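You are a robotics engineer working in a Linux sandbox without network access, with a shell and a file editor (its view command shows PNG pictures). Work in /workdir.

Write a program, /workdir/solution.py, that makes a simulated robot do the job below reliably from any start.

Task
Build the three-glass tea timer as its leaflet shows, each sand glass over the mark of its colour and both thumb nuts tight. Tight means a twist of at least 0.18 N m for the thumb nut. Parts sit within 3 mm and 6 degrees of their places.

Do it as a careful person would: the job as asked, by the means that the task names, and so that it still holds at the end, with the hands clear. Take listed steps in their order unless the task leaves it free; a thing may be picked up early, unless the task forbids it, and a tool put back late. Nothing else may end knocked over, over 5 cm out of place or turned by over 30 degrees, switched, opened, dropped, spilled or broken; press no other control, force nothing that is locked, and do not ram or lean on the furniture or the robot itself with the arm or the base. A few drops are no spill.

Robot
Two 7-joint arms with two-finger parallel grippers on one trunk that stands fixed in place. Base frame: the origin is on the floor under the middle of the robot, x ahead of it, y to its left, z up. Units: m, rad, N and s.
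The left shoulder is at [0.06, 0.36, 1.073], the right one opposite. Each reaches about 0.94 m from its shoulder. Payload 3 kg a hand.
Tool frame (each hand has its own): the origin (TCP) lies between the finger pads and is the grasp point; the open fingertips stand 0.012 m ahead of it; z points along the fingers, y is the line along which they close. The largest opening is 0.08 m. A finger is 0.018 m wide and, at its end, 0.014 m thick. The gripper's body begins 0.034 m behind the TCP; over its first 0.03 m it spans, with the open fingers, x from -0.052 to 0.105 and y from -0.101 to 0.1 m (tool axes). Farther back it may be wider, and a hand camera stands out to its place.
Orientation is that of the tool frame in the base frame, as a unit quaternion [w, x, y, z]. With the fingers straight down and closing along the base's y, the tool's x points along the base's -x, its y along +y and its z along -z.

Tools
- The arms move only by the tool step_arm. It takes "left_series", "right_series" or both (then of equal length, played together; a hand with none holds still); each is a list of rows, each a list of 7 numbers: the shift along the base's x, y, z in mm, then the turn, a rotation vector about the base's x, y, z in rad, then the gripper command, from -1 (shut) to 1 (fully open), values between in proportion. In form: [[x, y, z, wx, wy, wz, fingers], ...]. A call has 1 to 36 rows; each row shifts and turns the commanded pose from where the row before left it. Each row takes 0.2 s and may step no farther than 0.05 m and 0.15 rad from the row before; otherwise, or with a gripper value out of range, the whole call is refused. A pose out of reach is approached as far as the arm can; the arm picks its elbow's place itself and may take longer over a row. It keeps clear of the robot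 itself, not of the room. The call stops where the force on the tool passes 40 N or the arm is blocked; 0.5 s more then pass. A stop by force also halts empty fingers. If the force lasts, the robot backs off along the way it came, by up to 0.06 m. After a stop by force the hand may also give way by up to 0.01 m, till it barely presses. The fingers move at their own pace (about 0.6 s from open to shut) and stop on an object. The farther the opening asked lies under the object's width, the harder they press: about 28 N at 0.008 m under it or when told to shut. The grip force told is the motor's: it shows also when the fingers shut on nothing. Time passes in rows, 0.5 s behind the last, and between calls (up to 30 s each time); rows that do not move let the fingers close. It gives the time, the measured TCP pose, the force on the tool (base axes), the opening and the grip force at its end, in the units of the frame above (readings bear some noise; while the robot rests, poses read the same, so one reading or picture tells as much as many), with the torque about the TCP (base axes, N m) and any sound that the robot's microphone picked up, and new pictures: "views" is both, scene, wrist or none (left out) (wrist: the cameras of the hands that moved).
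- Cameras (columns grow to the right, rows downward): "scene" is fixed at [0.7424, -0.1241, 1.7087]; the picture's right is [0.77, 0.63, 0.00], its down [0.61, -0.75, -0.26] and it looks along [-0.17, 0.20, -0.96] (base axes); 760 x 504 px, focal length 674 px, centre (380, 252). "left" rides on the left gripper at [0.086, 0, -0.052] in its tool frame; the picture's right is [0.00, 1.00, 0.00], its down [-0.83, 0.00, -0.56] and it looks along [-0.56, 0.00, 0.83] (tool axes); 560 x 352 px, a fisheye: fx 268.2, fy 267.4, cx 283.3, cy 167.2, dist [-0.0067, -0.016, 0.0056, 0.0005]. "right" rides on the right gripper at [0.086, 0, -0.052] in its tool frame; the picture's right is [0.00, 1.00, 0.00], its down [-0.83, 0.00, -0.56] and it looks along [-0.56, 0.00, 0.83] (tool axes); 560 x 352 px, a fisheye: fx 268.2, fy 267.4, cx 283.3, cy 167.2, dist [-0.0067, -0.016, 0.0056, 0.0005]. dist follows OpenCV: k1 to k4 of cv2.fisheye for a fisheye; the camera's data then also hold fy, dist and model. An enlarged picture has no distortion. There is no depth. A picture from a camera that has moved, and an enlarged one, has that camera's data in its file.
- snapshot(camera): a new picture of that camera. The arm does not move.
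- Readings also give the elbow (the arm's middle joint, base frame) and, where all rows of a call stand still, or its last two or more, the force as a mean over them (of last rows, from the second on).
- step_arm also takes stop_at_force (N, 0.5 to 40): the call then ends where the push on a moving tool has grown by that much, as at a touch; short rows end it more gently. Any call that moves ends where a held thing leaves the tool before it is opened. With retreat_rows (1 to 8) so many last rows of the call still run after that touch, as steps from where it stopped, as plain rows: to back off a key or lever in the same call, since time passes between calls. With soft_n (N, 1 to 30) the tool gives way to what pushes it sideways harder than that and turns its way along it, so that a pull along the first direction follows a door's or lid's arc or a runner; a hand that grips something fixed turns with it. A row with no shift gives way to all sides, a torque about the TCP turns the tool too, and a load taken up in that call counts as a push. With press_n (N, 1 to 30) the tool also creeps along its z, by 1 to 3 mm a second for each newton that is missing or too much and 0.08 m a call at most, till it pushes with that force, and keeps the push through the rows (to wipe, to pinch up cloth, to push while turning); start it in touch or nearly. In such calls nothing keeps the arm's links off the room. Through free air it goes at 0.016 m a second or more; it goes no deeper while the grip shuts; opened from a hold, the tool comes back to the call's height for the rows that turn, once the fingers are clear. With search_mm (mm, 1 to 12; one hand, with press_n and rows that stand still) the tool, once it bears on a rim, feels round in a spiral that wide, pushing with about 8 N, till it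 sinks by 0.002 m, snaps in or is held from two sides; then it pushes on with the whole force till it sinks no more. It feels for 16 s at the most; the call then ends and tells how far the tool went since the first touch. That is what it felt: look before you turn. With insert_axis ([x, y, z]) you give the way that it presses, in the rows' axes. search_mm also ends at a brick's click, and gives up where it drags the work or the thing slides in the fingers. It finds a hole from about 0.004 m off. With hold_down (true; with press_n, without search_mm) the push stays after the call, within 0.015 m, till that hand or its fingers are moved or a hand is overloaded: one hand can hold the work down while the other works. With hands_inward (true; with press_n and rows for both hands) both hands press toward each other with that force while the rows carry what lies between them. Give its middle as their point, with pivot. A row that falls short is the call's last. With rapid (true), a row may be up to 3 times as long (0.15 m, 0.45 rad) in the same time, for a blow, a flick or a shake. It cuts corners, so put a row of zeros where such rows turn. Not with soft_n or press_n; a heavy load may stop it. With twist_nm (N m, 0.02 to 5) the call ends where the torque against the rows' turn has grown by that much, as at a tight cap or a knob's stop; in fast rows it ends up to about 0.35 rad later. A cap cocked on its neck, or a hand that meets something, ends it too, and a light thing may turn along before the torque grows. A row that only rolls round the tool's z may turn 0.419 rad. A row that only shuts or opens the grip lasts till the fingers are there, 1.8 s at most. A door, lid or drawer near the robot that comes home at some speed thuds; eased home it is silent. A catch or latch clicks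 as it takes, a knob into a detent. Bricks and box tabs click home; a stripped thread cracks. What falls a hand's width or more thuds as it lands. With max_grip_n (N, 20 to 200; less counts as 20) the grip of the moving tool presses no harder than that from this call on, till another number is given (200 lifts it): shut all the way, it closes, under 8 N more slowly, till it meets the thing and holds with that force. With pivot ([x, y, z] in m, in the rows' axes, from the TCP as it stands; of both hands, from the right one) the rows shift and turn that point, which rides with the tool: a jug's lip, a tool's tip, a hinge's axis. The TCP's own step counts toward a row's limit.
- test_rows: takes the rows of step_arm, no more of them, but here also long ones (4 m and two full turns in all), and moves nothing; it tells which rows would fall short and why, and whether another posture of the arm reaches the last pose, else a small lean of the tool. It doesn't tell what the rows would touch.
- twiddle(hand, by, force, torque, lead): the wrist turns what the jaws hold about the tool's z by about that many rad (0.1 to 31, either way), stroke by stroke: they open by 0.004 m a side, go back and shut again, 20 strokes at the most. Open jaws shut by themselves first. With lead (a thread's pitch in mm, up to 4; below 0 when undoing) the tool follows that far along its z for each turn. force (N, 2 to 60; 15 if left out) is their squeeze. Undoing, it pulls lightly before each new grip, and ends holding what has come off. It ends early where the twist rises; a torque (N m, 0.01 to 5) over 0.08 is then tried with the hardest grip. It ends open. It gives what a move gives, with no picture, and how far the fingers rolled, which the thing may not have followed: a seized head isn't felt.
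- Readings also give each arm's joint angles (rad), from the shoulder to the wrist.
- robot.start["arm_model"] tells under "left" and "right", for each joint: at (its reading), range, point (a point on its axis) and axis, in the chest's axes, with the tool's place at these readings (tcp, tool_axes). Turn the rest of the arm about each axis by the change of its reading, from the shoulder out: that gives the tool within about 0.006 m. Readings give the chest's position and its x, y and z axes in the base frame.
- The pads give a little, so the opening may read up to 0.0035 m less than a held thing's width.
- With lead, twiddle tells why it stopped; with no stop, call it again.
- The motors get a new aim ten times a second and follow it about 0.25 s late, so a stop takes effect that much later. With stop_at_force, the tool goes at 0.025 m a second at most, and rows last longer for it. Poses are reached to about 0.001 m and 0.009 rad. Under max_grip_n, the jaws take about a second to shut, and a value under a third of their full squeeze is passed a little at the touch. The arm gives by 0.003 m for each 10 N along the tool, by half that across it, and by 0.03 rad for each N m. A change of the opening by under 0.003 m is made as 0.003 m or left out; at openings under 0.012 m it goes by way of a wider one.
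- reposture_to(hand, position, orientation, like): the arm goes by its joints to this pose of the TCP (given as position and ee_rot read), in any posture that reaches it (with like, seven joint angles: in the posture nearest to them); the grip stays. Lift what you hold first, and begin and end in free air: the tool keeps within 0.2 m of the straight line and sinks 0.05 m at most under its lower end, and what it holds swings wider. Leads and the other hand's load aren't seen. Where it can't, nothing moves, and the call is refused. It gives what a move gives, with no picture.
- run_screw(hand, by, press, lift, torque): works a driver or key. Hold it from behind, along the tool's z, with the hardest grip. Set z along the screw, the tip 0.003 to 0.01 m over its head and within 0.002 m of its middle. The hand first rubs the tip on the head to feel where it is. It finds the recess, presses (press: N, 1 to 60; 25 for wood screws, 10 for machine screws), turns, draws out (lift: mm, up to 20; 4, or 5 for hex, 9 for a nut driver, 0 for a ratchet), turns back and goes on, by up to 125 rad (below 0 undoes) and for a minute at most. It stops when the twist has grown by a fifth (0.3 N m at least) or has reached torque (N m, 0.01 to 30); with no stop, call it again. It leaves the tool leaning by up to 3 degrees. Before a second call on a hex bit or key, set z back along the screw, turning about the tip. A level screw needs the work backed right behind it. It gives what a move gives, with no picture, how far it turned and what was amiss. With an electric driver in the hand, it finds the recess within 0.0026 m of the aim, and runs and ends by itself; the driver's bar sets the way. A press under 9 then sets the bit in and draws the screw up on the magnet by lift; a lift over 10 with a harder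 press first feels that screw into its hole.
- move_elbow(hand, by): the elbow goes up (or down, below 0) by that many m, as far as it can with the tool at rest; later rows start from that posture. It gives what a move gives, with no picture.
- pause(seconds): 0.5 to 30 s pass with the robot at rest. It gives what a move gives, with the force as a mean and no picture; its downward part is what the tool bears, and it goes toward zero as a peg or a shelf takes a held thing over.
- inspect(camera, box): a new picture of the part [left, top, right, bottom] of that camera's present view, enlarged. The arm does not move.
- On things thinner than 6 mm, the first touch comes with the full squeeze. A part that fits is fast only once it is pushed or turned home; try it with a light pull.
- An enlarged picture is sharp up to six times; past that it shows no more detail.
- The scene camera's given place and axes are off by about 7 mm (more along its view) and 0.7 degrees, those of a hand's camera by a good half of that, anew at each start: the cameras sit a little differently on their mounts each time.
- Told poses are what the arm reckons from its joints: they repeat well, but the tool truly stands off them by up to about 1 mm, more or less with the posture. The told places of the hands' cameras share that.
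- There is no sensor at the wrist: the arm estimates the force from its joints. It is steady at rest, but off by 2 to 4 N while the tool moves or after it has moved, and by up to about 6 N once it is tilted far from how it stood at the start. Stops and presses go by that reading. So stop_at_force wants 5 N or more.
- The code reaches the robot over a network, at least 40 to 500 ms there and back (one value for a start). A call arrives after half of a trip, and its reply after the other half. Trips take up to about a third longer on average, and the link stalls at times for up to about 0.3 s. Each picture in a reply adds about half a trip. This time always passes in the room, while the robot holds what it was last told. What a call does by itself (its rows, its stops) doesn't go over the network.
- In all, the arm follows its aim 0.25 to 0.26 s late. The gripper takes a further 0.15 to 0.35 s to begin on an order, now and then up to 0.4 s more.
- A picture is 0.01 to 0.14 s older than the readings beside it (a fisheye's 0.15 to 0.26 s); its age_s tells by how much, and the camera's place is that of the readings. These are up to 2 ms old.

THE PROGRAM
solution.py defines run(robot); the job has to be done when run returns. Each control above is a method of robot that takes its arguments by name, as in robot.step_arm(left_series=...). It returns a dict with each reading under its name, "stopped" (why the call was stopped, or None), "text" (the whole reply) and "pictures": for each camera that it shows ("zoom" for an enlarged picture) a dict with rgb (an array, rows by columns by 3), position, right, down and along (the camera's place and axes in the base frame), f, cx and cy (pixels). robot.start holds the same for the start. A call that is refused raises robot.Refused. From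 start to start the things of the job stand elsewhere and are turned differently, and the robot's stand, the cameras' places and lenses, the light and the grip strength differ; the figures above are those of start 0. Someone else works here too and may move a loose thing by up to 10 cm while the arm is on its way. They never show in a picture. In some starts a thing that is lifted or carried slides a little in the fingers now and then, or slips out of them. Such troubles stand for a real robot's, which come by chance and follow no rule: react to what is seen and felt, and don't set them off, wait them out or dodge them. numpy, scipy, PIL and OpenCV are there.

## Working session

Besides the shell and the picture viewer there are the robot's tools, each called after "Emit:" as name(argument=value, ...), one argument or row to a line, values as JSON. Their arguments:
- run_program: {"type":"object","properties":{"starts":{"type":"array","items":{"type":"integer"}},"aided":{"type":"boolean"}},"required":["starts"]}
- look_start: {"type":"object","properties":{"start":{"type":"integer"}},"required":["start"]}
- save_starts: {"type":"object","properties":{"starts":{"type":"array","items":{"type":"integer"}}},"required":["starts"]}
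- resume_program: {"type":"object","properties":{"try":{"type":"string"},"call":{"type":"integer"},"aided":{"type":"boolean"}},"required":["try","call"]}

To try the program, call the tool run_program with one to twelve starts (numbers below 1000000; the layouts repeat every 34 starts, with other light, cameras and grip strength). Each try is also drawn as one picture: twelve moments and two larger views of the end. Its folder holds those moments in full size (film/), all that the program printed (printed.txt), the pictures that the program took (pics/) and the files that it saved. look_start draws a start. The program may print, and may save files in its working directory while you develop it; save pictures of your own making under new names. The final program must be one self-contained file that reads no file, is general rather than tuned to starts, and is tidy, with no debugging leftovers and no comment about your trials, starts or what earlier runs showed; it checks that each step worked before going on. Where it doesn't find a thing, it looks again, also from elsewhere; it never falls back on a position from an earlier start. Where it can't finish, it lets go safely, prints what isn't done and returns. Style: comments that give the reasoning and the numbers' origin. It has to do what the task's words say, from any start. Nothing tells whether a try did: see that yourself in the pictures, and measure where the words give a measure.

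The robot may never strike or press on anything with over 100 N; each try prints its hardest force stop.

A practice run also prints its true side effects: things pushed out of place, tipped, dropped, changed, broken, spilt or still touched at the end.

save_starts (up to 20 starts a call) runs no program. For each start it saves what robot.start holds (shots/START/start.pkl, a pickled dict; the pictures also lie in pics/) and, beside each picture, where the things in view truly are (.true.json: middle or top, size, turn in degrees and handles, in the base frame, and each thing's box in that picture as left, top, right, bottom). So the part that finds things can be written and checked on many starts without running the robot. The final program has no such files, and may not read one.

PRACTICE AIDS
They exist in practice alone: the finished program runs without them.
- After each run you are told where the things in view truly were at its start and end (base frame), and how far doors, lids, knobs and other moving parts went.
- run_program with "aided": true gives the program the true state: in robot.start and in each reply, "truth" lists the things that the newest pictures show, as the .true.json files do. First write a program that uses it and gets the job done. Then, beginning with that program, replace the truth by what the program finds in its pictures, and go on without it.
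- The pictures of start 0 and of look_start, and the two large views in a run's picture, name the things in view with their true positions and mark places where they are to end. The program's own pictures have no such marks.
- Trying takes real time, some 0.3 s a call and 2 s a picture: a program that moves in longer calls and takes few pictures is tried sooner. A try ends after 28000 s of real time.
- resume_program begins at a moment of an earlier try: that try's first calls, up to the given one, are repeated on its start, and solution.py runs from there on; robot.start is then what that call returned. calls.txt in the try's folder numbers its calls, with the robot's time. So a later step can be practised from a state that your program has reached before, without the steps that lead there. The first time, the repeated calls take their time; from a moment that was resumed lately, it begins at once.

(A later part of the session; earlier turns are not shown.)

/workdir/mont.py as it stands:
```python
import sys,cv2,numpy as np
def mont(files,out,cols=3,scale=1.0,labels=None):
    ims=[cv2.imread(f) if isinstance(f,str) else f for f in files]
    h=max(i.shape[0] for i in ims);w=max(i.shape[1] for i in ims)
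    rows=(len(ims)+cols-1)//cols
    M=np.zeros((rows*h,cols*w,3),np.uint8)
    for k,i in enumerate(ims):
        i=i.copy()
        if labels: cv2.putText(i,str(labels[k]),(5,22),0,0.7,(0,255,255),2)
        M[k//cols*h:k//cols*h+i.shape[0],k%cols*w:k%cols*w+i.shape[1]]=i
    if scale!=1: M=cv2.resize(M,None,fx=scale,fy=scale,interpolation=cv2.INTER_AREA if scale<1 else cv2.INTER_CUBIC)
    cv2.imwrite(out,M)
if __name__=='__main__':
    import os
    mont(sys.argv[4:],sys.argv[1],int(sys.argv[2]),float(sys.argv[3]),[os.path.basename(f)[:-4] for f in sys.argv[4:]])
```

```bash
cd /workdir && cat dev/h_job.py dev/z_dev.py
```

```text
# ---------------------------------------------------------------------------- the job
# Where the survey is taken from: x, tilt, and y for each hand. It is moved a little each time it is repeated.
STATIONS = [(0.42, -15, {"left": 0.28, "right": -0.08}), (0.57, -10, {"left": 0.14, "right": -0.24}),
            (0.70, 0, {"left": 0.26, "right": -0.08})]
STATION_SHIFTS = [(0, 0, 0, 0), (0.04, -0.05, 0.01, 25), (-0.04, 0.04, 0.03, -25), (0.02, 0.08, 0.05, 0)]     # x, y, z, yaw
SURVEY_Z, PARK = 1.1, (0.33, 0.38, 1.2)
SEEN = 0.45     # share of an outline in a close picture: 0.6 and more where the part is there
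# Where to try a part that has missed its seat: mm along and across the camera's view, which is less sure along it.
PROBES = [(0, 0), (0, 0), (1.5, 0), (-1.5, 0), (0, 1.5), (0, -1.5), (3, 0), (-3, 0)]
# The rod stands 8 mm proud of the bar, and the mouth of the nut takes up 2 of them.
NUT_TRAVEL = 0.006
# A hand that is sent on past a touch presses with about this much.
STIFFNESS = 1850.0      # N/m
TIGHT = 0.22            # N m: the 0.18 asked for, and twice the noise of the mean reading


class Job:
    def __init__(self, robot):
        self.arms = [Arm(robot, "left"), Arm(robot, "right")]
        self.planner = Planner(self.arms)
        self.bench = None
        self.calibrated = set()
        self.surveys = 0
        self.site_checked = False
        self.turned = {}        # for each nut's seat: how far the nut has been screwed on,
        self.twists = {}        # and in the end how tight it is

    # ------------------------------------------------------------------------ getting about
    def use(self, arm):
        """One arm works at a time; the other waits beside the trunk."""
        for other in self.arms:
            waiting = Pose(np.array(PARK) * [1, np.sign(other.shoulder[1]), 1])
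            if other is not arm and np.linalg.norm(other.aim.p - waiting.p) > 0.01:
                other.fly(waiting)
        self.planner.active = arm

    def travel(self, arm, goal):
        self.use(arm)
        stop = arm.move(*self.planner.way(self.bench, arm, goal), step=0.03)
        self.check_hold(arm)
        if stop or np.linalg.norm(arm.position - goal.p) > 0.006:
            arm.take_measured_as_aim()
            self.planner.snags.append((arm, goal))
            raise Lost(f"the {arm.name} hand did not get where it should ({stop or 'out of reach'})")

    def check_hold(self, arm):
        if arm.load and not arm.holds(HANDLING[arm.load.kind].width):
            name, arm.load = arm.load.name, None
            raise Lost(f"the {name} is not in the fingers")

    # ------------------------------------------------------------------------ looking
    def take_stock(self):
        """Find everything anew, and calibrate the cameras if that is still to do."""
        *shift, yaw = STATION_SHIFTS[self.surveys % len(STATION_SHIFTS)]
        self.surveys += 1
        views = []
        for arm in sorted(self.arms, key=lambda arm: arm is not self.planner.active):
            self.use(arm)
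            for x, tilt, y in STATIONS:
                arm.fly(Pose(np.add((x, y[arm.name], SURVEY_Z), shift), yaw, tilt))
                arm.ask_opening(0.0)        # shut fingers hide least
                views.append(look(arm))
            if arm.table_colour is None:
                arm.table_colour = table_colour(views[-len(STATIONS):])
        if len(self.calibrated) < len(self.arms):
            self.calibrate_cameras(views, yaw)
        survey = Survey(views, self.bench.table)
        base = survey.find_base(self.bench)
        if base is None:
            raise Lost("the base is not to be seen")
        self.bench = survey.inventory(self.bench.plus(base))
        self.site_checked = False

    def calibrate_cameras(self, views, yaw):
        survey = Survey(views, table_height(views))
        self.bench = Bench(survey.table, survey.on_table, Part("base", up(survey.table)))
        # As yet the two cameras disagree by up to 1 cm, so one of them judges.
        base = survey.find_base(self.bench, judges=views[-len(STATIONS):], spread=(6, 6, 6, 0, 0, 3))
        if base is None:
            raise Lost("the base is not to be seen")
        heights = []
        for arm in sorted(self.arms, key=lambda arm: arm is not self.planner.active):
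            self.use(arm)
            outward = (base.p - arm.shoulder) * [1, 1, 0]
            spot = base.p - unit(outward) * max(np.linalg.norm(outward) - 0.73, 0)
            own, way = heading(outward), np.sign(np.mean(arm.yaw_range))
            arm.fly(Pose(spot + up(0.35), own))
            close = [look(arm, Part("pads", arm.position, arm.orientation).corners())]
            for height, swing in ((0.29, -80), (0.2, 0), (0.2, 80), (0.2, 160)):        # the rods are 0.126 tall
                arm.move(Pose(spot + up(height), own + way * swing + yaw / 2))
                close.append(look(arm, base.corners(), 0.02))
            base, share = calibrate(arm, close, base)
            if share < 0.62:        # a true fit gets 0.7 and more, a false one 0.55 at most
                raise Lost(f"the {arm.name} camera could not be calibrated")
            heights.append(base.p[2])
        self.calibrated = set(self.arms)
        self.bench = replace(self.bench, table=np.mean(heights), base=base)

    def around(self, arm, parts):
        """What may hide the parts."""
        return [thing for thing in self.bench.things if thing not in parts] + ([arm.held] if arm.load else [])

    def see_timer(self, arm, view):
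        """Measure the timer anew. Gives whether it was there."""
        timer, share = fit([view], self.bench.timer, (2.5, 2.5, 0.5, 0, 0, 1.5), self.around(arm, self.bench.timer))
        if share > SEEN:
            self.bench = self.bench.plus(timer[0])
        return share > SEEN

    def see_load(self, arm, view):
        """Measure how the part sits in the fingers: as it was grasped, unless it has plainly slid."""
        frame = turn_z(arm.aim.yaw)
        firm, slid = (fit([view], [arm.held], spread, pivot=arm.position, frame=frame)
                      for spread in ((0.7, 0.3, 1.5, 0.5, 0.7, 0.5), (3, 0.5, 7, 1, 7, 1)))
        [part], share = slid if slid[1] > firm[1] + 0.1 else firm
        if share > SEEN:
            arm.load = part.seen_from(arm.position, arm.orientation)

    def follow_timer(self, arm):
        """Look for the timer round where it was, with whatever the hand holds."""
        views, was = [], self.bench.base.p
        for dx, dy in ((-0.1, 0.08), (0.0, 0.0), (-0.1, -0.08)):
            self.travel(arm, arm.within_reach(replace(arm.aim, p=was + [dx, dy, 0.33])))
            views.append(look(arm))
        base = Survey(views, self.bench.table).find_base(self.bench)
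        if base is None:
            raise Lost("the base is not where it was")
        self.bench = self.bench.plus(base)

    def read_marks(self):
        sights = {side: self.planner.side_view(self.bench, side) for side in (-1, 1)}
        for side in sorted(filter(sights.get, sights), key=lambda side: sights[side][0] is not self.planner.active):
            arm, pose = sights[side]
            self.travel(arm, pose)
            view = look(arm, self.bench.base.corners())
            marks = marks_seen(view, self.bench.base, side) if self.see_timer(arm, view) else ()
            if marks:
                self.bench = replace(self.bench, marks=marks)
                return
            self.planner.snags.append((arm, pose))
        raise Lost("the colour marks could not be read")

    # ------------------------------------------------------------------------ moving parts
    def pick(self, move):
        arm, part, how = move.arm, move.part, HANDLING[move.part.kind]
        self.use(arm)
        arm.ask_opening(how.opening)
        self.travel(arm, move.pick.shifted(up(how.look)))
        view = look(arm, part.corners(), 0.02)
        parts = self.bench.timer if part.kind == "base" else [part]
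        [found, *_], share = fit([view], parts, (4, 4, 0.5, 0, 0, 3 * (part.kind in ("bar", "base"))), self.around(arm, parts))
        if share < SEEN:
            raise Lost(f"the {part.name} is not where it was")
        grasp = min(grasps(arm, found, move.pick.tilt, move.offset, self.bench.table), key=lambda pose: abs(pose.yaw - move.pick.yaw))
        arm.move(grasp.shifted(up(how.look)))
        if arm.lower(how.look) > 0.002:
            self.planner.snags.append((arm, grasp))
            arm.move(grasp.shifted(up(how.look)), step=0.01)
            raise Lost(f"the fingers met something on their way down to the {part.name}")
        arm.settle(grasp)
        arm.set_opening(0.0)
        if not arm.holds(how.width):
            self.planner.snags.append((arm, grasp))
            self.let_go(arm, how)
            raise Lost(f"the {part.name} was not caught")
        arm.load = found.seen_from(grasp.p, grasp.R)
        self.bench = self.bench.without(part)
        arm.move(arm.aim.shifted(up(how.look)), step=0.008)
        self.check_hold(arm)

    def let_go(self, arm, how):
        arm.load = None
        arm.set_opening(how.opening)
        arm.move(arm.aim.shifted(up(how.look)), step=0.01)

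    def put_down(self, move):
        arm, target = move.arm, move.target
        self.travel(arm, arm.pose_for(target, move.place.yaw).shifted(up(0.02)))
        arm.lower(0.024)
        self.check_hold(arm)
        self.bench = self.bench.plus(replace(target, R=turn_z(arm.held.yaw)))
        self.let_go(arm, HANDLING[target.kind])

    def line_up(self, move):
        """Measure the timer and the held part from over its seat. Gives whether the timer was there."""
        arm = move.arm
        hover = arm.pose_for(self.bench.on(move.seat, HOVER), move.place.yaw)
        if move.seat.kind == "bar":     # it would hide the timer, so it is held off to one side
            sides = [hover.shifted(up(0.03) + turn_z(hover.yaw) @ [0, y, 0]) for y in (-0.1, 0.1, -0.07, 0.07)]
            hover = min(sides, key=lambda pose: self.planner.pose_cost(self.bench, arm, pose, BAR_SIZE[1], 0.0).__round__())
        self.travel(arm, hover)
        view = look(arm, np.vstack([self.bench.base.corners(), arm.held.corners()]))
        self.see_load(arm, view)
        return self.see_timer(arm, view)

    def fit_in(self, move):
        arm, seat, how = move.arm, move.seat, HANDLING[move.seat.kind]
        for probe in PROBES:
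            if not self.line_up(move):
                return self.follow_timer(arm)
            offset = turn_z(move.place.yaw) @ [*probe, 0] / 1000
            hover, ready = (arm.pose_for(self.bench.on(seat, height), move.place.yaw).shifted(offset) for height in (HOVER, how.entry + 0.004))
            arm.move(hover.at_height(arm.aim.p[2]), hover, step=0.02)
            seated = arm.lower(hover.p[2] - ready.p[2]) < 0.001
            if seated:
                arm.settle(ready, arm.load.p)
                seated = self.start_nut(arm, seat) if seat.kind == "nut" else self.push_home(arm, how)
            self.check_hold(arm)
            if seated:
                self.bench = self.bench.plus(arm.held, seat)
                return self.leave_seated(arm, seat)
            arm.move(arm.aim.at_height(hover.p[2]), step=0.01)
        self.planner.snags.append((arm, move.place))

    def push_home(self, arm, how):
        """From 4 mm over the entry, slowly through it, then 2 mm past the seat. Gives whether it got there."""
        return arm.lower(0.009, step=0.002) < 0.002 and arm.lower(how.entry - how.rest - 0.003) < 0.0045

    def leave_seated(self, arm, seat):
        if seat.kind == "nut":
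            arm.load, self.turned[seat] = None, STROKE
            return
        self.let_go(arm, HANDLING[seat.kind])
        view = look(arm, self.bench.base.corners())
        self.see_timer(arm, view)
        part = self.bench.timer[-1]
        [found], share = fit([view], [part], (1, 1, 3, 1, 1, 1), self.around(arm, [part]))
        if share < SEEN or np.linalg.norm(found.p - part.p) > 0.003:
            self.bench = replace(self.bench, filled=self.bench.filled[:-1])
            raise Lost(f"the {seat.name} is not in its seat")

    # ------------------------------------------------------------------------ the nuts
    def start_nut(self, arm, seat):
        """Set the nut on its rod, give it one stroke and try it with a light pull. Gives whether it has caught."""
        arm.lower(0.011, step=0.002)
        arm.move(arm.aim.shifted(up(-0.001)))
        nut, start = arm.load.carried_by(arm.aim.p, arm.aim.R), arm.aim.yaw
        stroke = [arm.pose_for(nut, start - angle).shifted(up(-NUT_PITCH * angle / 360)) for angle in np.linspace(0, STROKE, 37)[1:]]
        arm.move(*stroke, turn=8)
        arm.move(stroke[-1].shifted(up(0.007)), step=0.002)
        rod = self.bench.base.point(seat.x, 0, ROD_TOP)
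        view = look(arm, self.bench.base.corners())
        [base, *_], share = fit([view], self.bench.timer, (1, 1, 4, 1, 1.5, 2), self.around(arm, self.bench.timer), rod, self.bench.base.R)
        caught = share > SEEN and base.point(seat.x, 0, ROD_TOP)[2] - rod[2] > 0.002
        if caught:
            arm.move(stroke[-1].shifted(up(0.001)), step=0.002)
        return caught

    def nut_pose(self, arm, seat):
        """The grasp on the nut, as high as it still stands, with a whole stroke before it."""
        nut = self.bench.on(seat, BAR_TOP + max(NUT_TRAVEL - NUT_PITCH * self.turned[seat] / 360, 0))
        return replace(grasps(arm, nut, 0, CENTRED, self.bench.table)[0], yaw=stroke_start(arm, nut.p))

    def regrip(self, arm, seat):
        grasp = self.nut_pose(arm, seat)
        arm.set_opening(0.036)
        arm.move(replace(arm.aim, yaw=grasp.yaw), turn=20 if abs(arm.aim.tilt) < 0.01 else 7)
        arm.settle(grasp)
        arm.set_opening(0.0)
        if not arm.holds(HANDLING["nut"].width):
            self.let_go(arm, HANDLING["nut"])
            raise Lost("the nut was not caught")

    def turned_along(self, arm, seat, most):
        """Measure the timer while its nut is held. Gives how far it has turned with it."""
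        timer = [part for part in self.bench.timer if part.kind != "nut"]
        rod, view = self.bench.base.point(seat.x, 0, BAR_TOP), look(arm)
        best, found = SEEN, None
        for angle in np.arange(0, most + 10, 10):
            guess = moved(timer, np.r_[0, 0, 0, 0, 0, -np.radians(angle)], rod, np.eye(3))
            [base, *_], share = fit([view], guess, (1.5, 1.5, 0.3, 0, 0, 4), pivot=rod)
            if share > best:
                best, found = share, base
            if best > 0.65:
                break
        if found is None:
            self.let_go(arm, HANDLING["nut"])
            raise Lost("the timer is not where it was")
        along = wrap(self.bench.base.yaw - found.yaw)
        self.bench = self.bench.plus(found)
        return along

    def free_swing(self, seat):
        """How far the timer could turn along with the nut without touching anything."""
        others, rod = self.bench.without(self.bench.base), self.bench.base.point(seat.x)
        for angle in range(20, 50, 5):
            [base] = moved([self.bench.base], np.r_[0, 0, 0, 0, 0, -np.radians(angle)], rod, np.eye(3))
            if others.room_at(base.surface()).min() < 0.008:
                break
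        return angle - 5

    def roll(self, arm, angle, turn=20):
        arm.move(replace(arm.aim.shifted(up(-NUT_PITCH * angle / 360)), yaw=arm.aim.yaw - angle), turn=turn)

    def roll_back(self, arm, seat, angle):
        """Unpressed, the timer follows a snug nut back to where it stood."""
        if angle > 3:
            self.roll(arm, -angle, turn=5)
            [base] = moved([self.bench.base], np.r_[0, 0, 0, 0, 0, np.radians(angle)], self.bench.base.point(seat.x), np.eye(3))
            self.bench = self.bench.plus(base)
            self.turned_along(arm, seat, angle)

    def run_down(self, arm, seat):
        """Screw the nut on till it is snug. Its twist is too small to feel, but under a press of 7 N
        the timer then turns along, at about 0.12 N m. So the strokes shorten toward the end."""
        whole, swing = 360 * NUT_TRAVEL / NUT_PITCH, self.free_swing(seat)
        while self.turned[seat] < whole + 720:
            stroke = np.clip((whole - self.turned[seat]) / 3, swing, STROKE)
            if arm.aim.yaw - stroke < self.nut_pose(arm, seat).yaw - STROKE - 1 or arm.fingers > -1:
                self.regrip(arm, seat)
            arm.move(arm.aim.shifted(up(-7 / STIFFNESS)))
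            self.roll(arm, stroke)
            arm.move(arm.aim.shifted(up(7 / STIFFNESS)))
            along = self.turned_along(arm, seat, stroke)
            self.turned[seat] += stroke - along
            if along > 6:
                return self.roll_back(arm, seat, along)

    def mean_twist(self, arm):
        """One reading is off by about 0.085 N m, the mean of 24 by 0.017."""
        return np.mean([arm.call("pause", seconds=0.5)[f"{arm.name}_moment"][2] for _ in range(24)])

    def pull_tight(self, arm, seat):
        """Only its friction on the table holds the timer, with 0.0135 N m for each N of press. A press
        of more than 0.83 of the squeeze would slide the fingers down the nut. Gives the twist reached."""
        self.regrip(arm, seat)
        depth = min(0.83 * arm["grip_force"], 25) / STIFFNESS
        arm.move(arm.aim.shifted(up(-depth)), step=0.003)
        before = self.mean_twist(arm)
        self.roll(arm, 25, turn=3)
        twist = abs(self.mean_twist(arm) - before)
        arm.move(arm.aim.shifted(up(depth)), step=0.004)
        self.roll_back(arm, seat, self.turned_along(arm, seat, 25))
        return twist

    def tighten(self, seat):
        arm = self.planner.active
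        if flat_distance(arm.position, self.bench.on(seat).p) > 0.005:      # it was called away
            rest = replace(self.bench, filled=tuple(other for other in self.bench.filled if other != seat))
            arm = min(self.arms, key=lambda arm: self.planner.screwing(rest, arm, self.bench.on(seat))[0])
            self.use(arm)
            arm.ask_opening(HANDLING["nut"].opening)
            self.travel(arm, self.nut_pose(arm, seat).shifted(up(0.03)))
            self.turned_along(arm, seat, 0)
            arm.move(self.nut_pose(arm, seat).shifted(up(0.03)))
            arm.lower(0.03)
        self.run_down(arm, seat)
        for _ in range(4):
            twist = self.pull_tight(arm, seat)
            if twist > TIGHT:
                break
        self.twists[seat] = twist
        self.let_go(arm, HANDLING["nut"])

    # ------------------------------------------------------------------------ all of it
    def left_to_do(self):
        if self.bench is None:
            return ["anything"]
        return ([f"fit the {seat.name}" for seat in self.bench.empty_seats()]
                + ["tighten a nut" for seat in self.turned if seat not in self.twists])

    def next_step(self):
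        slack = [seat for seat in self.turned if seat not in self.twists]
        holder = next((arm for arm in self.arms if arm.load), None)
        if slack:
            return self.tighten(slack[0])
        move = None
        if not holder and not self.site_checked:
            self.site_checked, move = True, self.planner.base_move(self.bench)
        if not move and not self.bench.marks and self.bench.next_seats()[0].kind == "glass":
            return self.read_marks()
        move = move or self.planner.step(self.bench, holder and holder.held)[0]
        if move.arm is None:
            raise Lost(f"no {self.bench.next_seats()[0].name} is to be seen within reach")
        if not holder:
            self.pick(move)
        return self.fit_in(move) if move.seat else self.put_down(move)

    def work(self):
        lost = True
        for _ in range(40):     # it takes a dozen steps when nothing goes amiss
            try:
                if lost:
                    self.take_stock()
                lost = False
                self.next_step()
            except Lost as trouble:
                print(f"Looking again: {trouble}.")
                lost = True
            if not self.left_to_do() or self.surveys > 8:
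                break


def run(robot):
    job = Job(robot)
    job.work()
    job.use(None)
    print("Not done:", job.left_to_do(), job.twists)


# ======== development wrapper
import sys, time, pickle, traceback, os
np.set_printoptions(suppress=True, precision=4, linewidth=200)
CAP = 750; LOG = []; STATE = dict(t=0.0, n=0, calls=0, truth={}, job=None)
def log(*a):
    with open('log.txt', 'a') as f: f.write(f"[{STATE['t']:.0f} #{STATE['calls']}] " + ' '.join(str(x) for x in a) + '\n')
_call = Arm.call
def call(self, control, **k):
    r = _call(self, control, **k); STATE['t'] = r.get('t', STATE['t']); STATE['calls'] += 1
    if r.get('truth'): STATE['truth'] = r['truth']
    if r.get('stopped'): log('   stop', self.name, self['position'], self['wrist_force'], r['stopped'][:70])
    if STATE['t'] > CAP: raise TimeoutError('dev cap')
    if control == 'step_arm':
        e = np.array(self['elbow']); dev = np.linalg.norm(e - self.joints(self.aim)[0])
        if abs(dev - STATE.get(self.name, 0)) > 0.04: STATE[self.name] = dev; log('   elbow', self.name, e, f'{dev:.2f}', self['position'], f'{self.aim.yaw:.0f} {self.aim.tilt:.0f}', self['joint angles'])
    txt = r.get('text', '')
    for line in txt.splitlines():
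        if any(w in line.lower() for w in ('sound', 'heard', 'fell short', 'out of reach', 'thud', 'click', 'crack')): log('   text', line[:200])
    return r
Arm.call = call
NAMES = {'base': 'timer base', 'pillar': 'timer pillar', 'bar': 'timer top bar', 'nut': 'thumb nut'}
HALF = {'base': 0.063, 'pillar': 0.045, 'bar': 0.005, 'nut': 0.008, 'glass': 0.0525}
def vs_truth(p):
    if p.kind not in HALF: return ''
    n = NAMES.get(p.kind) or f'{p.colour} sand glass'; c = p.point(0, 0, HALF[p.kind])
    T = [t for t in STATE['truth'] or [] if t['name'] == n]
    if not T: return ''
    t = min(T, key=lambda t: np.linalg.norm(c - t['centre']))
    return f"err {np.round(1000 * (c - t['centre']), 1)}" + (f" {wrap(p.yaw - t['yaw'], 180):.1f}" if p.kind in ('base', 'bar') else '') + (f" tilt {t['tilt']}" if t.get('tilt') else '')
def overlay(view, parts, others):
    im = (np.clip(view.rgb[:, :, ::-1] / 255, 0, 1) ** 0.7 * 255).astype(np.uint8).copy()
    for o in all_outlines([view], parts, others):
        for u in view.pixels(o.points): cv2.circle(im, tuple(int(v) for v in np.round(u * 16)), 12, (0, 255, 0), -1, cv2.LINE_AA, 4)
    return im
_fit = fit
def fit(views, parts, spread, others=(), pivot=None, frame=np.eye(3)):
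    out, share = _fit(views, parts, spread, others, pivot, frame)
    who = sys._getframe(1).f_code.co_name
    if who not in ('find', 'calibrate'):
        STATE['n'] += 1; n = STATE['n']
        d = (out[0].p - parts[0].p) @ frame * 1000; r = np.degrees(Rotation.from_matrix(out[0].R @ parts[0].R.T).as_rotvec()) @ frame
        log(f'   fit{n} {who} {parts[0].name} {share:.2f} d {np.round(d, 1)} r {np.round(r, 1)}', vs_truth(out[0]))
        cv2.imwrite(f'fit{n:03d}.jpg', overlay(views[0], out, others))
        v = views[0]
        pk = lambda L: [(q.kind, q.p, q.R, q.colour) for q in L]
        pic = dict(v.picture); pic['rgb'] = cv2.imencode('.jpg', pic['rgb'], [1, 97])[1]
        pickle.dump(dict(pic=pic, hand=v.arm.name, err=v.arm.camera_error, col=v.arm.table_colour, w=v.opening, parts=pk(parts), others=pk(others), spread=spread, pivot=pivot, frame=frame, truth=STATE['truth']), open(f'fit{n:03d}.pkl', 'wb'))
    return out, share
def traced(cls, name, show):
    f = getattr(cls, name)
    def g(self, *a, **k):
        t0 = time.process_time(); r = f(self, *a, **k); log(name, show(self, r, *a), f'cpu {time.process_time() - t0:.0f}' if time.process_time() - t0 > 3 else ''); return r
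    setattr(cls, name, g)
def fm(m): return 'none' if m is None or m.arm is None else f"{m.arm.name} {m.part.name} {m.part.p} -> {m.seat or m.target.p} tilt {m.place.tilt:.0f} yaw {m.pick.yaw if m.pick else 0:.0f}>{m.place.yaw:.0f} off {m.offset} cost {m.cost:.1f}"
def before(cls, name, show):
    f = getattr(cls, name)
    def g(self, *a, **k):
        log('>', name, show(self, *a)); return f(self, *a, **k)
    setattr(cls, name, g)
before(Job, 'pick', lambda s, m: fm(m)); before(Job, 'fit_in', lambda s, m: ''); before(Job, 'put_down', lambda s, m: ''); before(Job, 'tighten', lambda s, m: m)
before(Job, 'follow_timer', lambda s, m: '')
traced(Job, 'pick', lambda s, r, m: (m.arm['width'], m.arm['grip_force']))
traced(Job, 'read_marks', lambda s, r: s.bench.marks)
traced(Job, 'start_nut', lambda s, r, a, seat: (r, a['position']))
traced(Job, 'regrip', lambda s, r, a, seat: (a['position'], a['width'], a['grip_force'], round(s.turned[seat])))
traced(Job, 'turned_along', lambda s, r, a, seat, most: f"{r:.1f} of {most:.0f} z {a['position'][2]} turned {s.turned[seat]:.0f}")
traced(Job, 'mean_twist', lambda s, r, a: f"{r:.3f} {a['wrist_force']} z {a['position'][2]}")
traced(Job, 'pull_tight', lambda s, r, *a: f'{r:.3f}')
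traced(Arm, 'lower', lambda s, r, d, **k: f"{d:.4f} missing {r:.4f} at {s['position']} F {s['wrist_force']}")
traced(Arm, 'settle', lambda s, r, pose, point=np.zeros(3): f"miss {np.round(1000 * (pose.p + pose.R @ point - s.position - s.orientation @ point), 1)} {np.round(np.degrees(Rotation.from_matrix(pose.R @ s.orientation.T).as_rotvec()), 1)}")
traced(Planner, 'base_move', lambda s, r, b: fm(r))
traced(Survey, 'find', lambda s, r, model, *a: f"{model[0].name} z {model[0].p[2]:.3f} {r[1]:.2f} " + (f"{r[0][0].p} {r[0][0].yaw:.0f}" if r[0] else ''))
_cal = calibrate
def calibrate(arm, views, base):
    b, q = _cal(arm, views, base); log('calibrate', arm.name, f'{q:.2f}', arm.camera_error, b.p, vs_truth(b)); return b, q
_inv = Survey.inventory
def inventory(self, bench):
    b = _inv(self, bench); k = STATE['job'].surveys
    im = np.zeros((300, 400, 3), np.uint8); im[b.on_table > 0] = 80
    for pts, col in [(b.clutter, (0, 0, 255))] + [(p.surface(), (255, 128, 0) if p in b.fixtures else (0, 255, 0)) for p in b.things]:
        for x in pts: cv2.circle(im, (int((x[1] + 0.6) / CELL), int((x[0] - 0.2) / CELL)), int(col[2] > 0), col, -1)
    cv2.imwrite(f'map{k}.png', im)
    for i, v in enumerate(self.views): cv2.imwrite(f'survey{k}_{i}.jpg', overlay(v, [*b.timer, *b.loose], b.fixtures))
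    pk = lambda L: [(q.kind, q.p, q.R, q.colour) for q in L]
    pickle.dump(dict(views=[dict(pic=v.picture, hand=v.arm.name, err=v.arm.camera_error, col=v.arm.table_colour, w=v.opening) for v in self.views], table=self.table, timer=pk(b.timer), fixtures=pk(b.fixtures), loose=pk(b.loose), filled=[(s.kind, s.x, s.colour) for s in b.filled], truth=STATE['truth']), open(f'survey{k}.pkl', 'wb'))
    return b
Survey.inventory = inventory
_init = Job.__init__
def init(self, robot): _init(self, robot); STATE['job'] = self
Job.__init__ = init
_print = print
def print(*a): log('PRINT', *a); _print(f"[{STATE['t']:.0f}]", *a)
_run = run
def run(robot):
    try: _run(robot)
    except Exception: print(traceback.format_exc()[-700:])
```

```bash
cd /workdir && cat dev/off.py dev/truthlib.py dev/x2.py; cat tmp/p2.py; cat last.sh
```

```text
"""offline helpers"""
import pickle, glob, json, sys, os, numpy as np, cv2
sys.path.insert(0,'/workdir')
from mont import mont
np.set_printoptions(suppress=True,precision=4,linewidth=220)
MODS=[m for m in ['a_head','b_arm','c_parts','d_bench','e_see','f_find','g_plan','h_job'] if os.path.exists(f'/workdir/dev/{m}.py')]
for _m in MODS: exec(compile(open(f'/workdir/dev/{_m}.py').read(),_m,'exec'))
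class FakeArm:
    def __init__(s,name): s.name=name; s.camera_error=np.zeros(6); s.table_colour=None; s.w=0.08
    def __getitem__(s,k): return s.w
def draw(view,parts,scale=1,others=(),gamma=0.7,col=(0,255,0)):
    im=(np.clip(view.rgb[:,:,::-1]/255,0,1)**gamma*255).astype(np.uint8).copy()
    im=cv2.resize(im,None,fx=scale,fy=scale,interpolation=cv2.INTER_CUBIC)
    for p in parts:
        for o in outlines(view,p,[q for q in list(parts)+list(others) if q is not p]):
            for u in view.pixels(o.points): cv2.circle(im,tuple(np.round(((u+.5)*scale-.5)*16).astype(int)),12,col,-1,cv2.LINE_AA,4)
    return im
def table_colour(pics):
    px=np.vstack([p['rgb'][::3,::3].reshape(-1,3) for p in pics]).astype(float)+6
    l=np.log(px); a=l[:,0]-l[:,1]; b=l[:,1]-l[:,2]
    ok=(b>0.15)&(a>0.1)&(px.sum(1)>np.median(px.sum(1)))
    return np.median(px[ok],axis=0)-6
def load11(s):
    d=pickle.load(open(f'/workdir/runs/011_start{s}/data.pkl','rb'))
    arms={h:FakeArm(h) for h in ('left','right')}; V={}
    for h,a in arms.items(): a.table_colour=table_colour([v['pic'] for v in d['views'] if v['hand']==h and v['tag']=='survey'])
    for v in d['views']:
        a=arms[v['hand']]; a.w=v['st'][v['hand']+'_width']; V.setdefault((v['tag'],v['hand']),[]).append(View(a,v['pic']))
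    return d['truth'],arms,V
def calib_truth(arm,views,base,lock=(0.01,0.01,0,0,0,0.1)):
    spread=np.r_[lock,[0.005]*3,[0.008]*3]
    for reach in (0.01,0.008,0.006,0.004,0.003,0.002,0.001,0.001,0.001):
        edges,rates=[],[]
        for view in views:
            for o in outlines(view,base):
                edges.append(Edges.of(o,reach)); rates.append(np.c_[edges[-1].rates(base.p,np.eye(3)),-edges[-1].rates(view.eye,view.told_axes.T)])
        step=robust_step(rates,edges,np.r_[np.zeros(6),arm.camera_error],spread,reach)
        [base]=moved([base],step[:6],base.p,np.eye(3)); arm.camera_error=arm.camera_error+step[6:]
    return base,sharpness(edges)
def plane_pic(view,origin,ex,ey,rx,ry,step,gamma=0.7):
    X,Y=np.meshgrid(np.arange(rx[0],rx[1]+1e-9,step),np.arange(ry[0],ry[1]+1e-9,step))
    P=origin+X[...,None]*ex+Y[...,None]*ey
    return sample(view.rgb,view.pixels(P)),X,Y
S15=[34,37,41,46,52,56,57,62,66,67]
def truth_parts(T):
    K={'timer base':('base',''),'timer pillar':('pillar',''),'timer top bar':('bar',''),'thumb nut':('nut',''),'red sand glass':('glass','red'),'green sand glass':('glass','green'),'yellow sand glass':('glass','yellow')}
    out=[]
    for t in T:
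        if t['name'] in K:
            k,c=K[t['name']]; p=Part(k,np.array([*t['centre'][:2],0.73+HOLDER_LIFT[k]]),turn_z(t['yaw']),c)
            if not any(q.name==p.name and flat_distance(q.p,p.p)<0.01 for q in out): out.append(p)
    return out
def load15(s,cal=True):
    d=pickle.load(open(f'/workdir/runs/015_start{s}/data.pkl','rb'))
    arms={h:FakeArm(h) for h in ('left','right')}; V={}
    for h,a in arms.items(): a.table_colour=table_colour([v['pic'] for v in d['views'] if v['hand']==h and v['tag']=='survey'])
    for v in d['views']:
        a=arms[v['hand']]; a.w=v['st'][v['hand']+'_width']; V.setdefault((v['tag'],v['hand']),[]).append(View(a,v['pic']))
    f=f'/workdir/tmp/cal{s}.pkl'
    if cal and os.path.exists(f):
        for h,e in pickle.load(open(f,'rb')).items(): arms[h].camera_error=e
    return d['truth'],truth_parts(d['truth']),arms,V
import json,pickle,numpy as np
def merged(i):
    T={}
    for c in ['scene','left','right']:
        for t in json.load(open(f'/workdir/shots/{i}/pics/000_{c}.true.json'))['things']:
            T[(t['name'],tuple(t['centre']))]=t
    return list(T.values())

# ======== experiments
def tr(arm):
    arm.call('snapshot', camera=arm.name); T = STATE['truth']
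    n = max([t for t in T if t['name'] == 'thumb nut'], key=lambda t: t['centre'][2]); B = [t for t in T if t['name'] == 'timer base'][0]
    return n, B
def st(arm, tag):
    M, F = arm['moment'][2], arm['wrist_force']; n, B = tr(arm); rel = wrap(n['yaw'] - B['yaw'])
    log('X', tag, 'z', round(arm.position[2], 4), 'yaw', round(arm.aim.yaw), 'Fz', F[2], 'M', M, arm['width'], arm['grip_force'], 'nut', n['centre'][2], 'base', B['yaw'], 'rel', rel); return rel, B['yaw']
def bulk(arm, pose):
    elbow, wrist = arm.joints(pose); pts = np.vstack([Solid(block(*b), '').surface[::2] for b in HAND_BOXES])
    return np.vstack([as_balls(pose.p + pts @ pose.R.T), as_balls(pose.p - np.outer(np.linspace(0.16, 0.26, 6), pose.R[:, 2]), 0.052), as_balls(np.linspace(wrist, elbow, 12), 0.085)])
def helper(job, A, seat):
    B = [a for a in job.arms if a is not A][0]; bench = job.bench; top = bench.base.point(-seat.x, 0, ROD_TOP)
    grasp = job.nut_pose(A, seat); best = (-1, None, None); poses = []
    for tilt in (0, 20, -20, 35, -35, 50, -50):
        for yaw in B.yaws_for(top, 0, 20):
            p = Pose(top + up(FINGERTIP * np.cos(np.radians(tilt)) + 0.009 * abs(np.sin(np.radians(tilt)))), yaw, tilt)
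            c = job.planner.pose_cost(bench, B, p.shifted(up(0.006)), 0.0, 0.04)
            if c < 2: poses.append((c, p))
    for y0 in grasp.yaw - np.arange(0, 200, 25):
        balls = np.vstack([bulk(A, replace(grasp, yaw=y0 - d)) for d in (0, 35, 70)])
        for c, p in poses:
            g = min(B.clearance(p, 0, balls), 0.05) - 0.01 * c - abs(p.tilt) / 5000
            if g > best[0]: best = (g, p, y0)
    log('X helper', best); return B, best[1], best[2]
def torque_test(job, seat):
    arm = job.planner.active
    while job.turned[seat] < 2100:
        job.regrip(arm, seat); s = min(270, 2110 - job.turned[seat])
        arm.move(arm.aim.shifted(up(-0.002))); job.roll(arm, s); arm.move(arm.aim.shifted(up(0.002))); job.turned[seat] += s
        if job.turned[seat] in (810, 1620, 2110): job.turned_along(arm, seat, 10)
    def grip(z, yaw=None):
        arm.set_opening(0.036); n, B = tr(arm)
        g = Pose(np.array([*n['centre'][:2], z]), job.nut_pose(arm, seat).yaw - 100 if yaw is None else yaw)
        arm.move(replace(arm.aim, yaw=g.yaw), turn=7.5); arm.settle(g); arm.set_opening(0); return st(arm, f'grip {z}')
    r0, b0 = grip(0.8635); arm.move(arm.aim.shifted(up(-0.003)))
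    for k in range(16):
        job.roll(arm, 10, 5); r, b = st(arm, 'snug')
        if abs(wrap(b - b0)) > 4: break
    arm.move(arm.aim.shifted(up(0.003))); job.roll(arm, wrap(b - b0), 5)
    for z in (0.8635, 0.865, 0.867):
        r0, b0 = grip(z); arm.move(arm.aim.shifted(up(-0.012)), step=0.003); st(arm, 'pressed')
        for k in range(4): job.roll(arm, 7, 3.5); r, b = st(arm, 'turn')
        for k in range(6):
            job.roll(arm, -7, 3.5); r, b = st(arm, 'undo')
            if wrap(r - r0) > -3: break
        arm.move(replace(arm.aim.at_height(arm.position[2] + 0.001)), step=0.004)
    job.turned_along(arm, seat, 20)
    B, pose, y0 = helper(job, arm, seat)
    grip(0.8635, y0); B.ask_opening(0)
    away = unit((pose.p - arm.aim.p) * [1, 1, 0]); pre = pose.shifted(0.06 * away + up(0.12))
    log('X fly', B.move(B.within_reach(replace(pre, p=(B.aim.p + pre.p) / 2 + up(0.03))), B.within_reach(pre), pose.shifted(up(0.02))), B.position, pose.p)
    B.lower(0.025, step=0.002); B.move(B.aim.shifted(up(-0.007)), step=0.002); log('X B', B.position, B['wrist_force'])
    for k in range(12): job.roll(arm, 5, 2.5); st(arm, 'held')
    for z, d in ((0.862, 0), (0.8635, 0.005), (0.8635, 0.01)):
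        grip(z, y0); arm.move(arm.aim.shifted(up(-d - 1e-5)), step=0.003)
        for k in range(5): job.roll(arm, 8, 4); st(arm, f'held press {d}')
        arm.move(arm.aim.shifted(up(d + 1e-5)), step=0.004)
    B.move(B.aim.shifted(up(0.03))); arm.set_opening(0.04); arm.move(arm.aim.shifted(up(0.03)))
def drop_test(job, rng):
    def step(kind, drop):
        seat = next(s for s in job.bench.empty_seats() if s.kind == kind and any(p.name == s.name for p in job.bench.loose))
        moves = [job.planner.carry(job.bench, p, job.bench.on(seat), seat) for p in job.bench.loose if p.name == seat.name]
        move = min(moves, key=lambda m: m.cost)
        if move.arm is None: return log('X no move', kind)
        job.pick(move); arm = move.arm
        if not drop: return job.fit_in(move)
        way = job.planner.way(job.bench, arm, arm.pose_for(job.bench.on(seat, HOVER), move.place.yaw)); poses = []; s = arm.aim
        for g in way: poses += s.steps_to(g, 0.03, 7.5); s = g
        k = int(rng.integers(1, len(poses))); rows = arm.rows_through(poses[:36])
        for row in rows[k:]: row[6] = 0.2
        arm.call('step_arm', **{f'{arm.name}_series': rows}); arm.aim = poses[:36][-1]; arm.aim_R = arm.aim.R; arm.load = None
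        log('X dropped', seat.name, k, 'of', len(poses), poses[min(k + 2, len(poses) - 1)].p)
    for plan in ([('pillar', 0), ('glass', 0), ('nut', 1), ('glass', 1)], [('pillar', 1), ('nut', 1)], [('bar', 1), ('glass', 1)]):
        keep = job.bench
        for kind, drop in plan:
            try: step(kind, drop)
            except (Lost, StopIteration) as e:
                log('X lost', kind, e)
                for a in job.arms: a.load = None
        job.take_stock()
        log('X truth', [(t['name'], t['centre'], t['tilt']) for t in STATE['truth'] if t['tilt'] > 3])
def _run(robot):
    job = Job(robot); job.take_stock(); p = job.bench.base.p
    torque = any(flat_distance(p, q) < 0.006 for q in [(0.44, 0.155), (0.638, 0.107), (0.779, 0.162), (0.673, 0.046), (0.62, -0.054), (0.623, 0.018)])
    if not torque: return drop_test(job, np.random.default_rng(int(p[0] * 1e4)))
    _e = Bench.empty_seats
    Bench.empty_seats = lambda s: [x for x in _e(s) if x.kind != 'glass']
    def tighten(seat): torque_test(job, seat); raise SystemExit
    job.tighten = tighten; ts = job.take_stock; first = [1]
    job.take_stock = lambda: first.pop() if first else ts()
    job.surveys = 6
    try: job.work()
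    except SystemExit: pass
exec(open('/workdir/dev/off.py').read())
sys.path.insert(0,'/workdir/dev'); from truthlib import merged
import time
class R0:
    def __init__(s,i): s.start=pickle.load(open(f'/workdir/shots/{i}/start.pkl','rb'))
def true_bench(i):
    T=merged(i); P=truth_parts(T); base=[p for p in P if p.kind=='base'][0]; loose=[p for p in P if p is not base]
    fx=list(holders_under(loose,0.73)); cl=[]
    on=np.zeros(GRID.shape[:2],np.uint8)
    for t in T:
        if t['name']=='leaflet':
            R=turn_z(t['yaw']); fx.append(Part('leaflet',np.array([*t['centre'][:2],0.73])-R[:,1]*0.193/2,R))
        if 'bottle' in t['name']: cl+=[ring(0.02,z)[::4]+[*t['centre'][:2],0] for z in np.linspace(.75,.855,5)]
    xs=[p.p[0] for p in P]; ys=[p.p[1] for p in P]
    if i in (12,26,28): on[(GRID[...,0]>0.52)&(GRID[...,0]<0.88)]=1
    else: on[(GRID[...,0]>min(xs)-0.03)&(GRID[...,1]>min(ys)-0.03)&(GRID[...,1]<0.4)]=1
    return Bench(0.73,on,base,loose=tuple(loose),fixtures=tuple(fx),clutter=np.vstack(cl) if cl else np.zeros((0,3)))
def fm(m): return 'X' if m.arm is None else f"{m.arm.name[0]}{m.part.kind[:2]}{'' if m.seat else '>'}"+(f"/{m.place.tilt:.0f}" if m.place.tilt else '')+(f'@{m.offset[0]}' if m.offset[0] else '')+f":{m.cost:.1f}"
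if __name__=='__main__':
  for i in map(int,sys.argv[1:]) if len(sys.argv)>1 else range(34):
    r=R0(i); arms=[Arm(r,'left'),Arm(r,'right')]; pl=Planner(arms); pl.active=arms[0]; b=true_bench(i); t=time.time()
    if len(b.loose)<8: print(i,'missing',[p.name for p in b.loose])
    m=pl.base_move(b); t1=time.time()-t; o=f'{i:2d} {t1:.0f}s '
    if m: o+=fm(m)+f'({m.target.p[0]:.2f},{m.target.p[1]:.2f},{m.target.yaw:.0f}) '; b=m.done_on(b)
    while b.empty_seats():
        m=pl.step(b)[0]; o+=fm(m)+' '
        if m.arm is None: break
        b=m.done_on(b); pl.active=m.arm
    print(o,[bool(pl.side_view(b,s)) for s in (-1,1)],flush=True)
#!/bin/bash
# print the latest run folder
ls -d /workdir/runs/* | tail -${1:-1}
```

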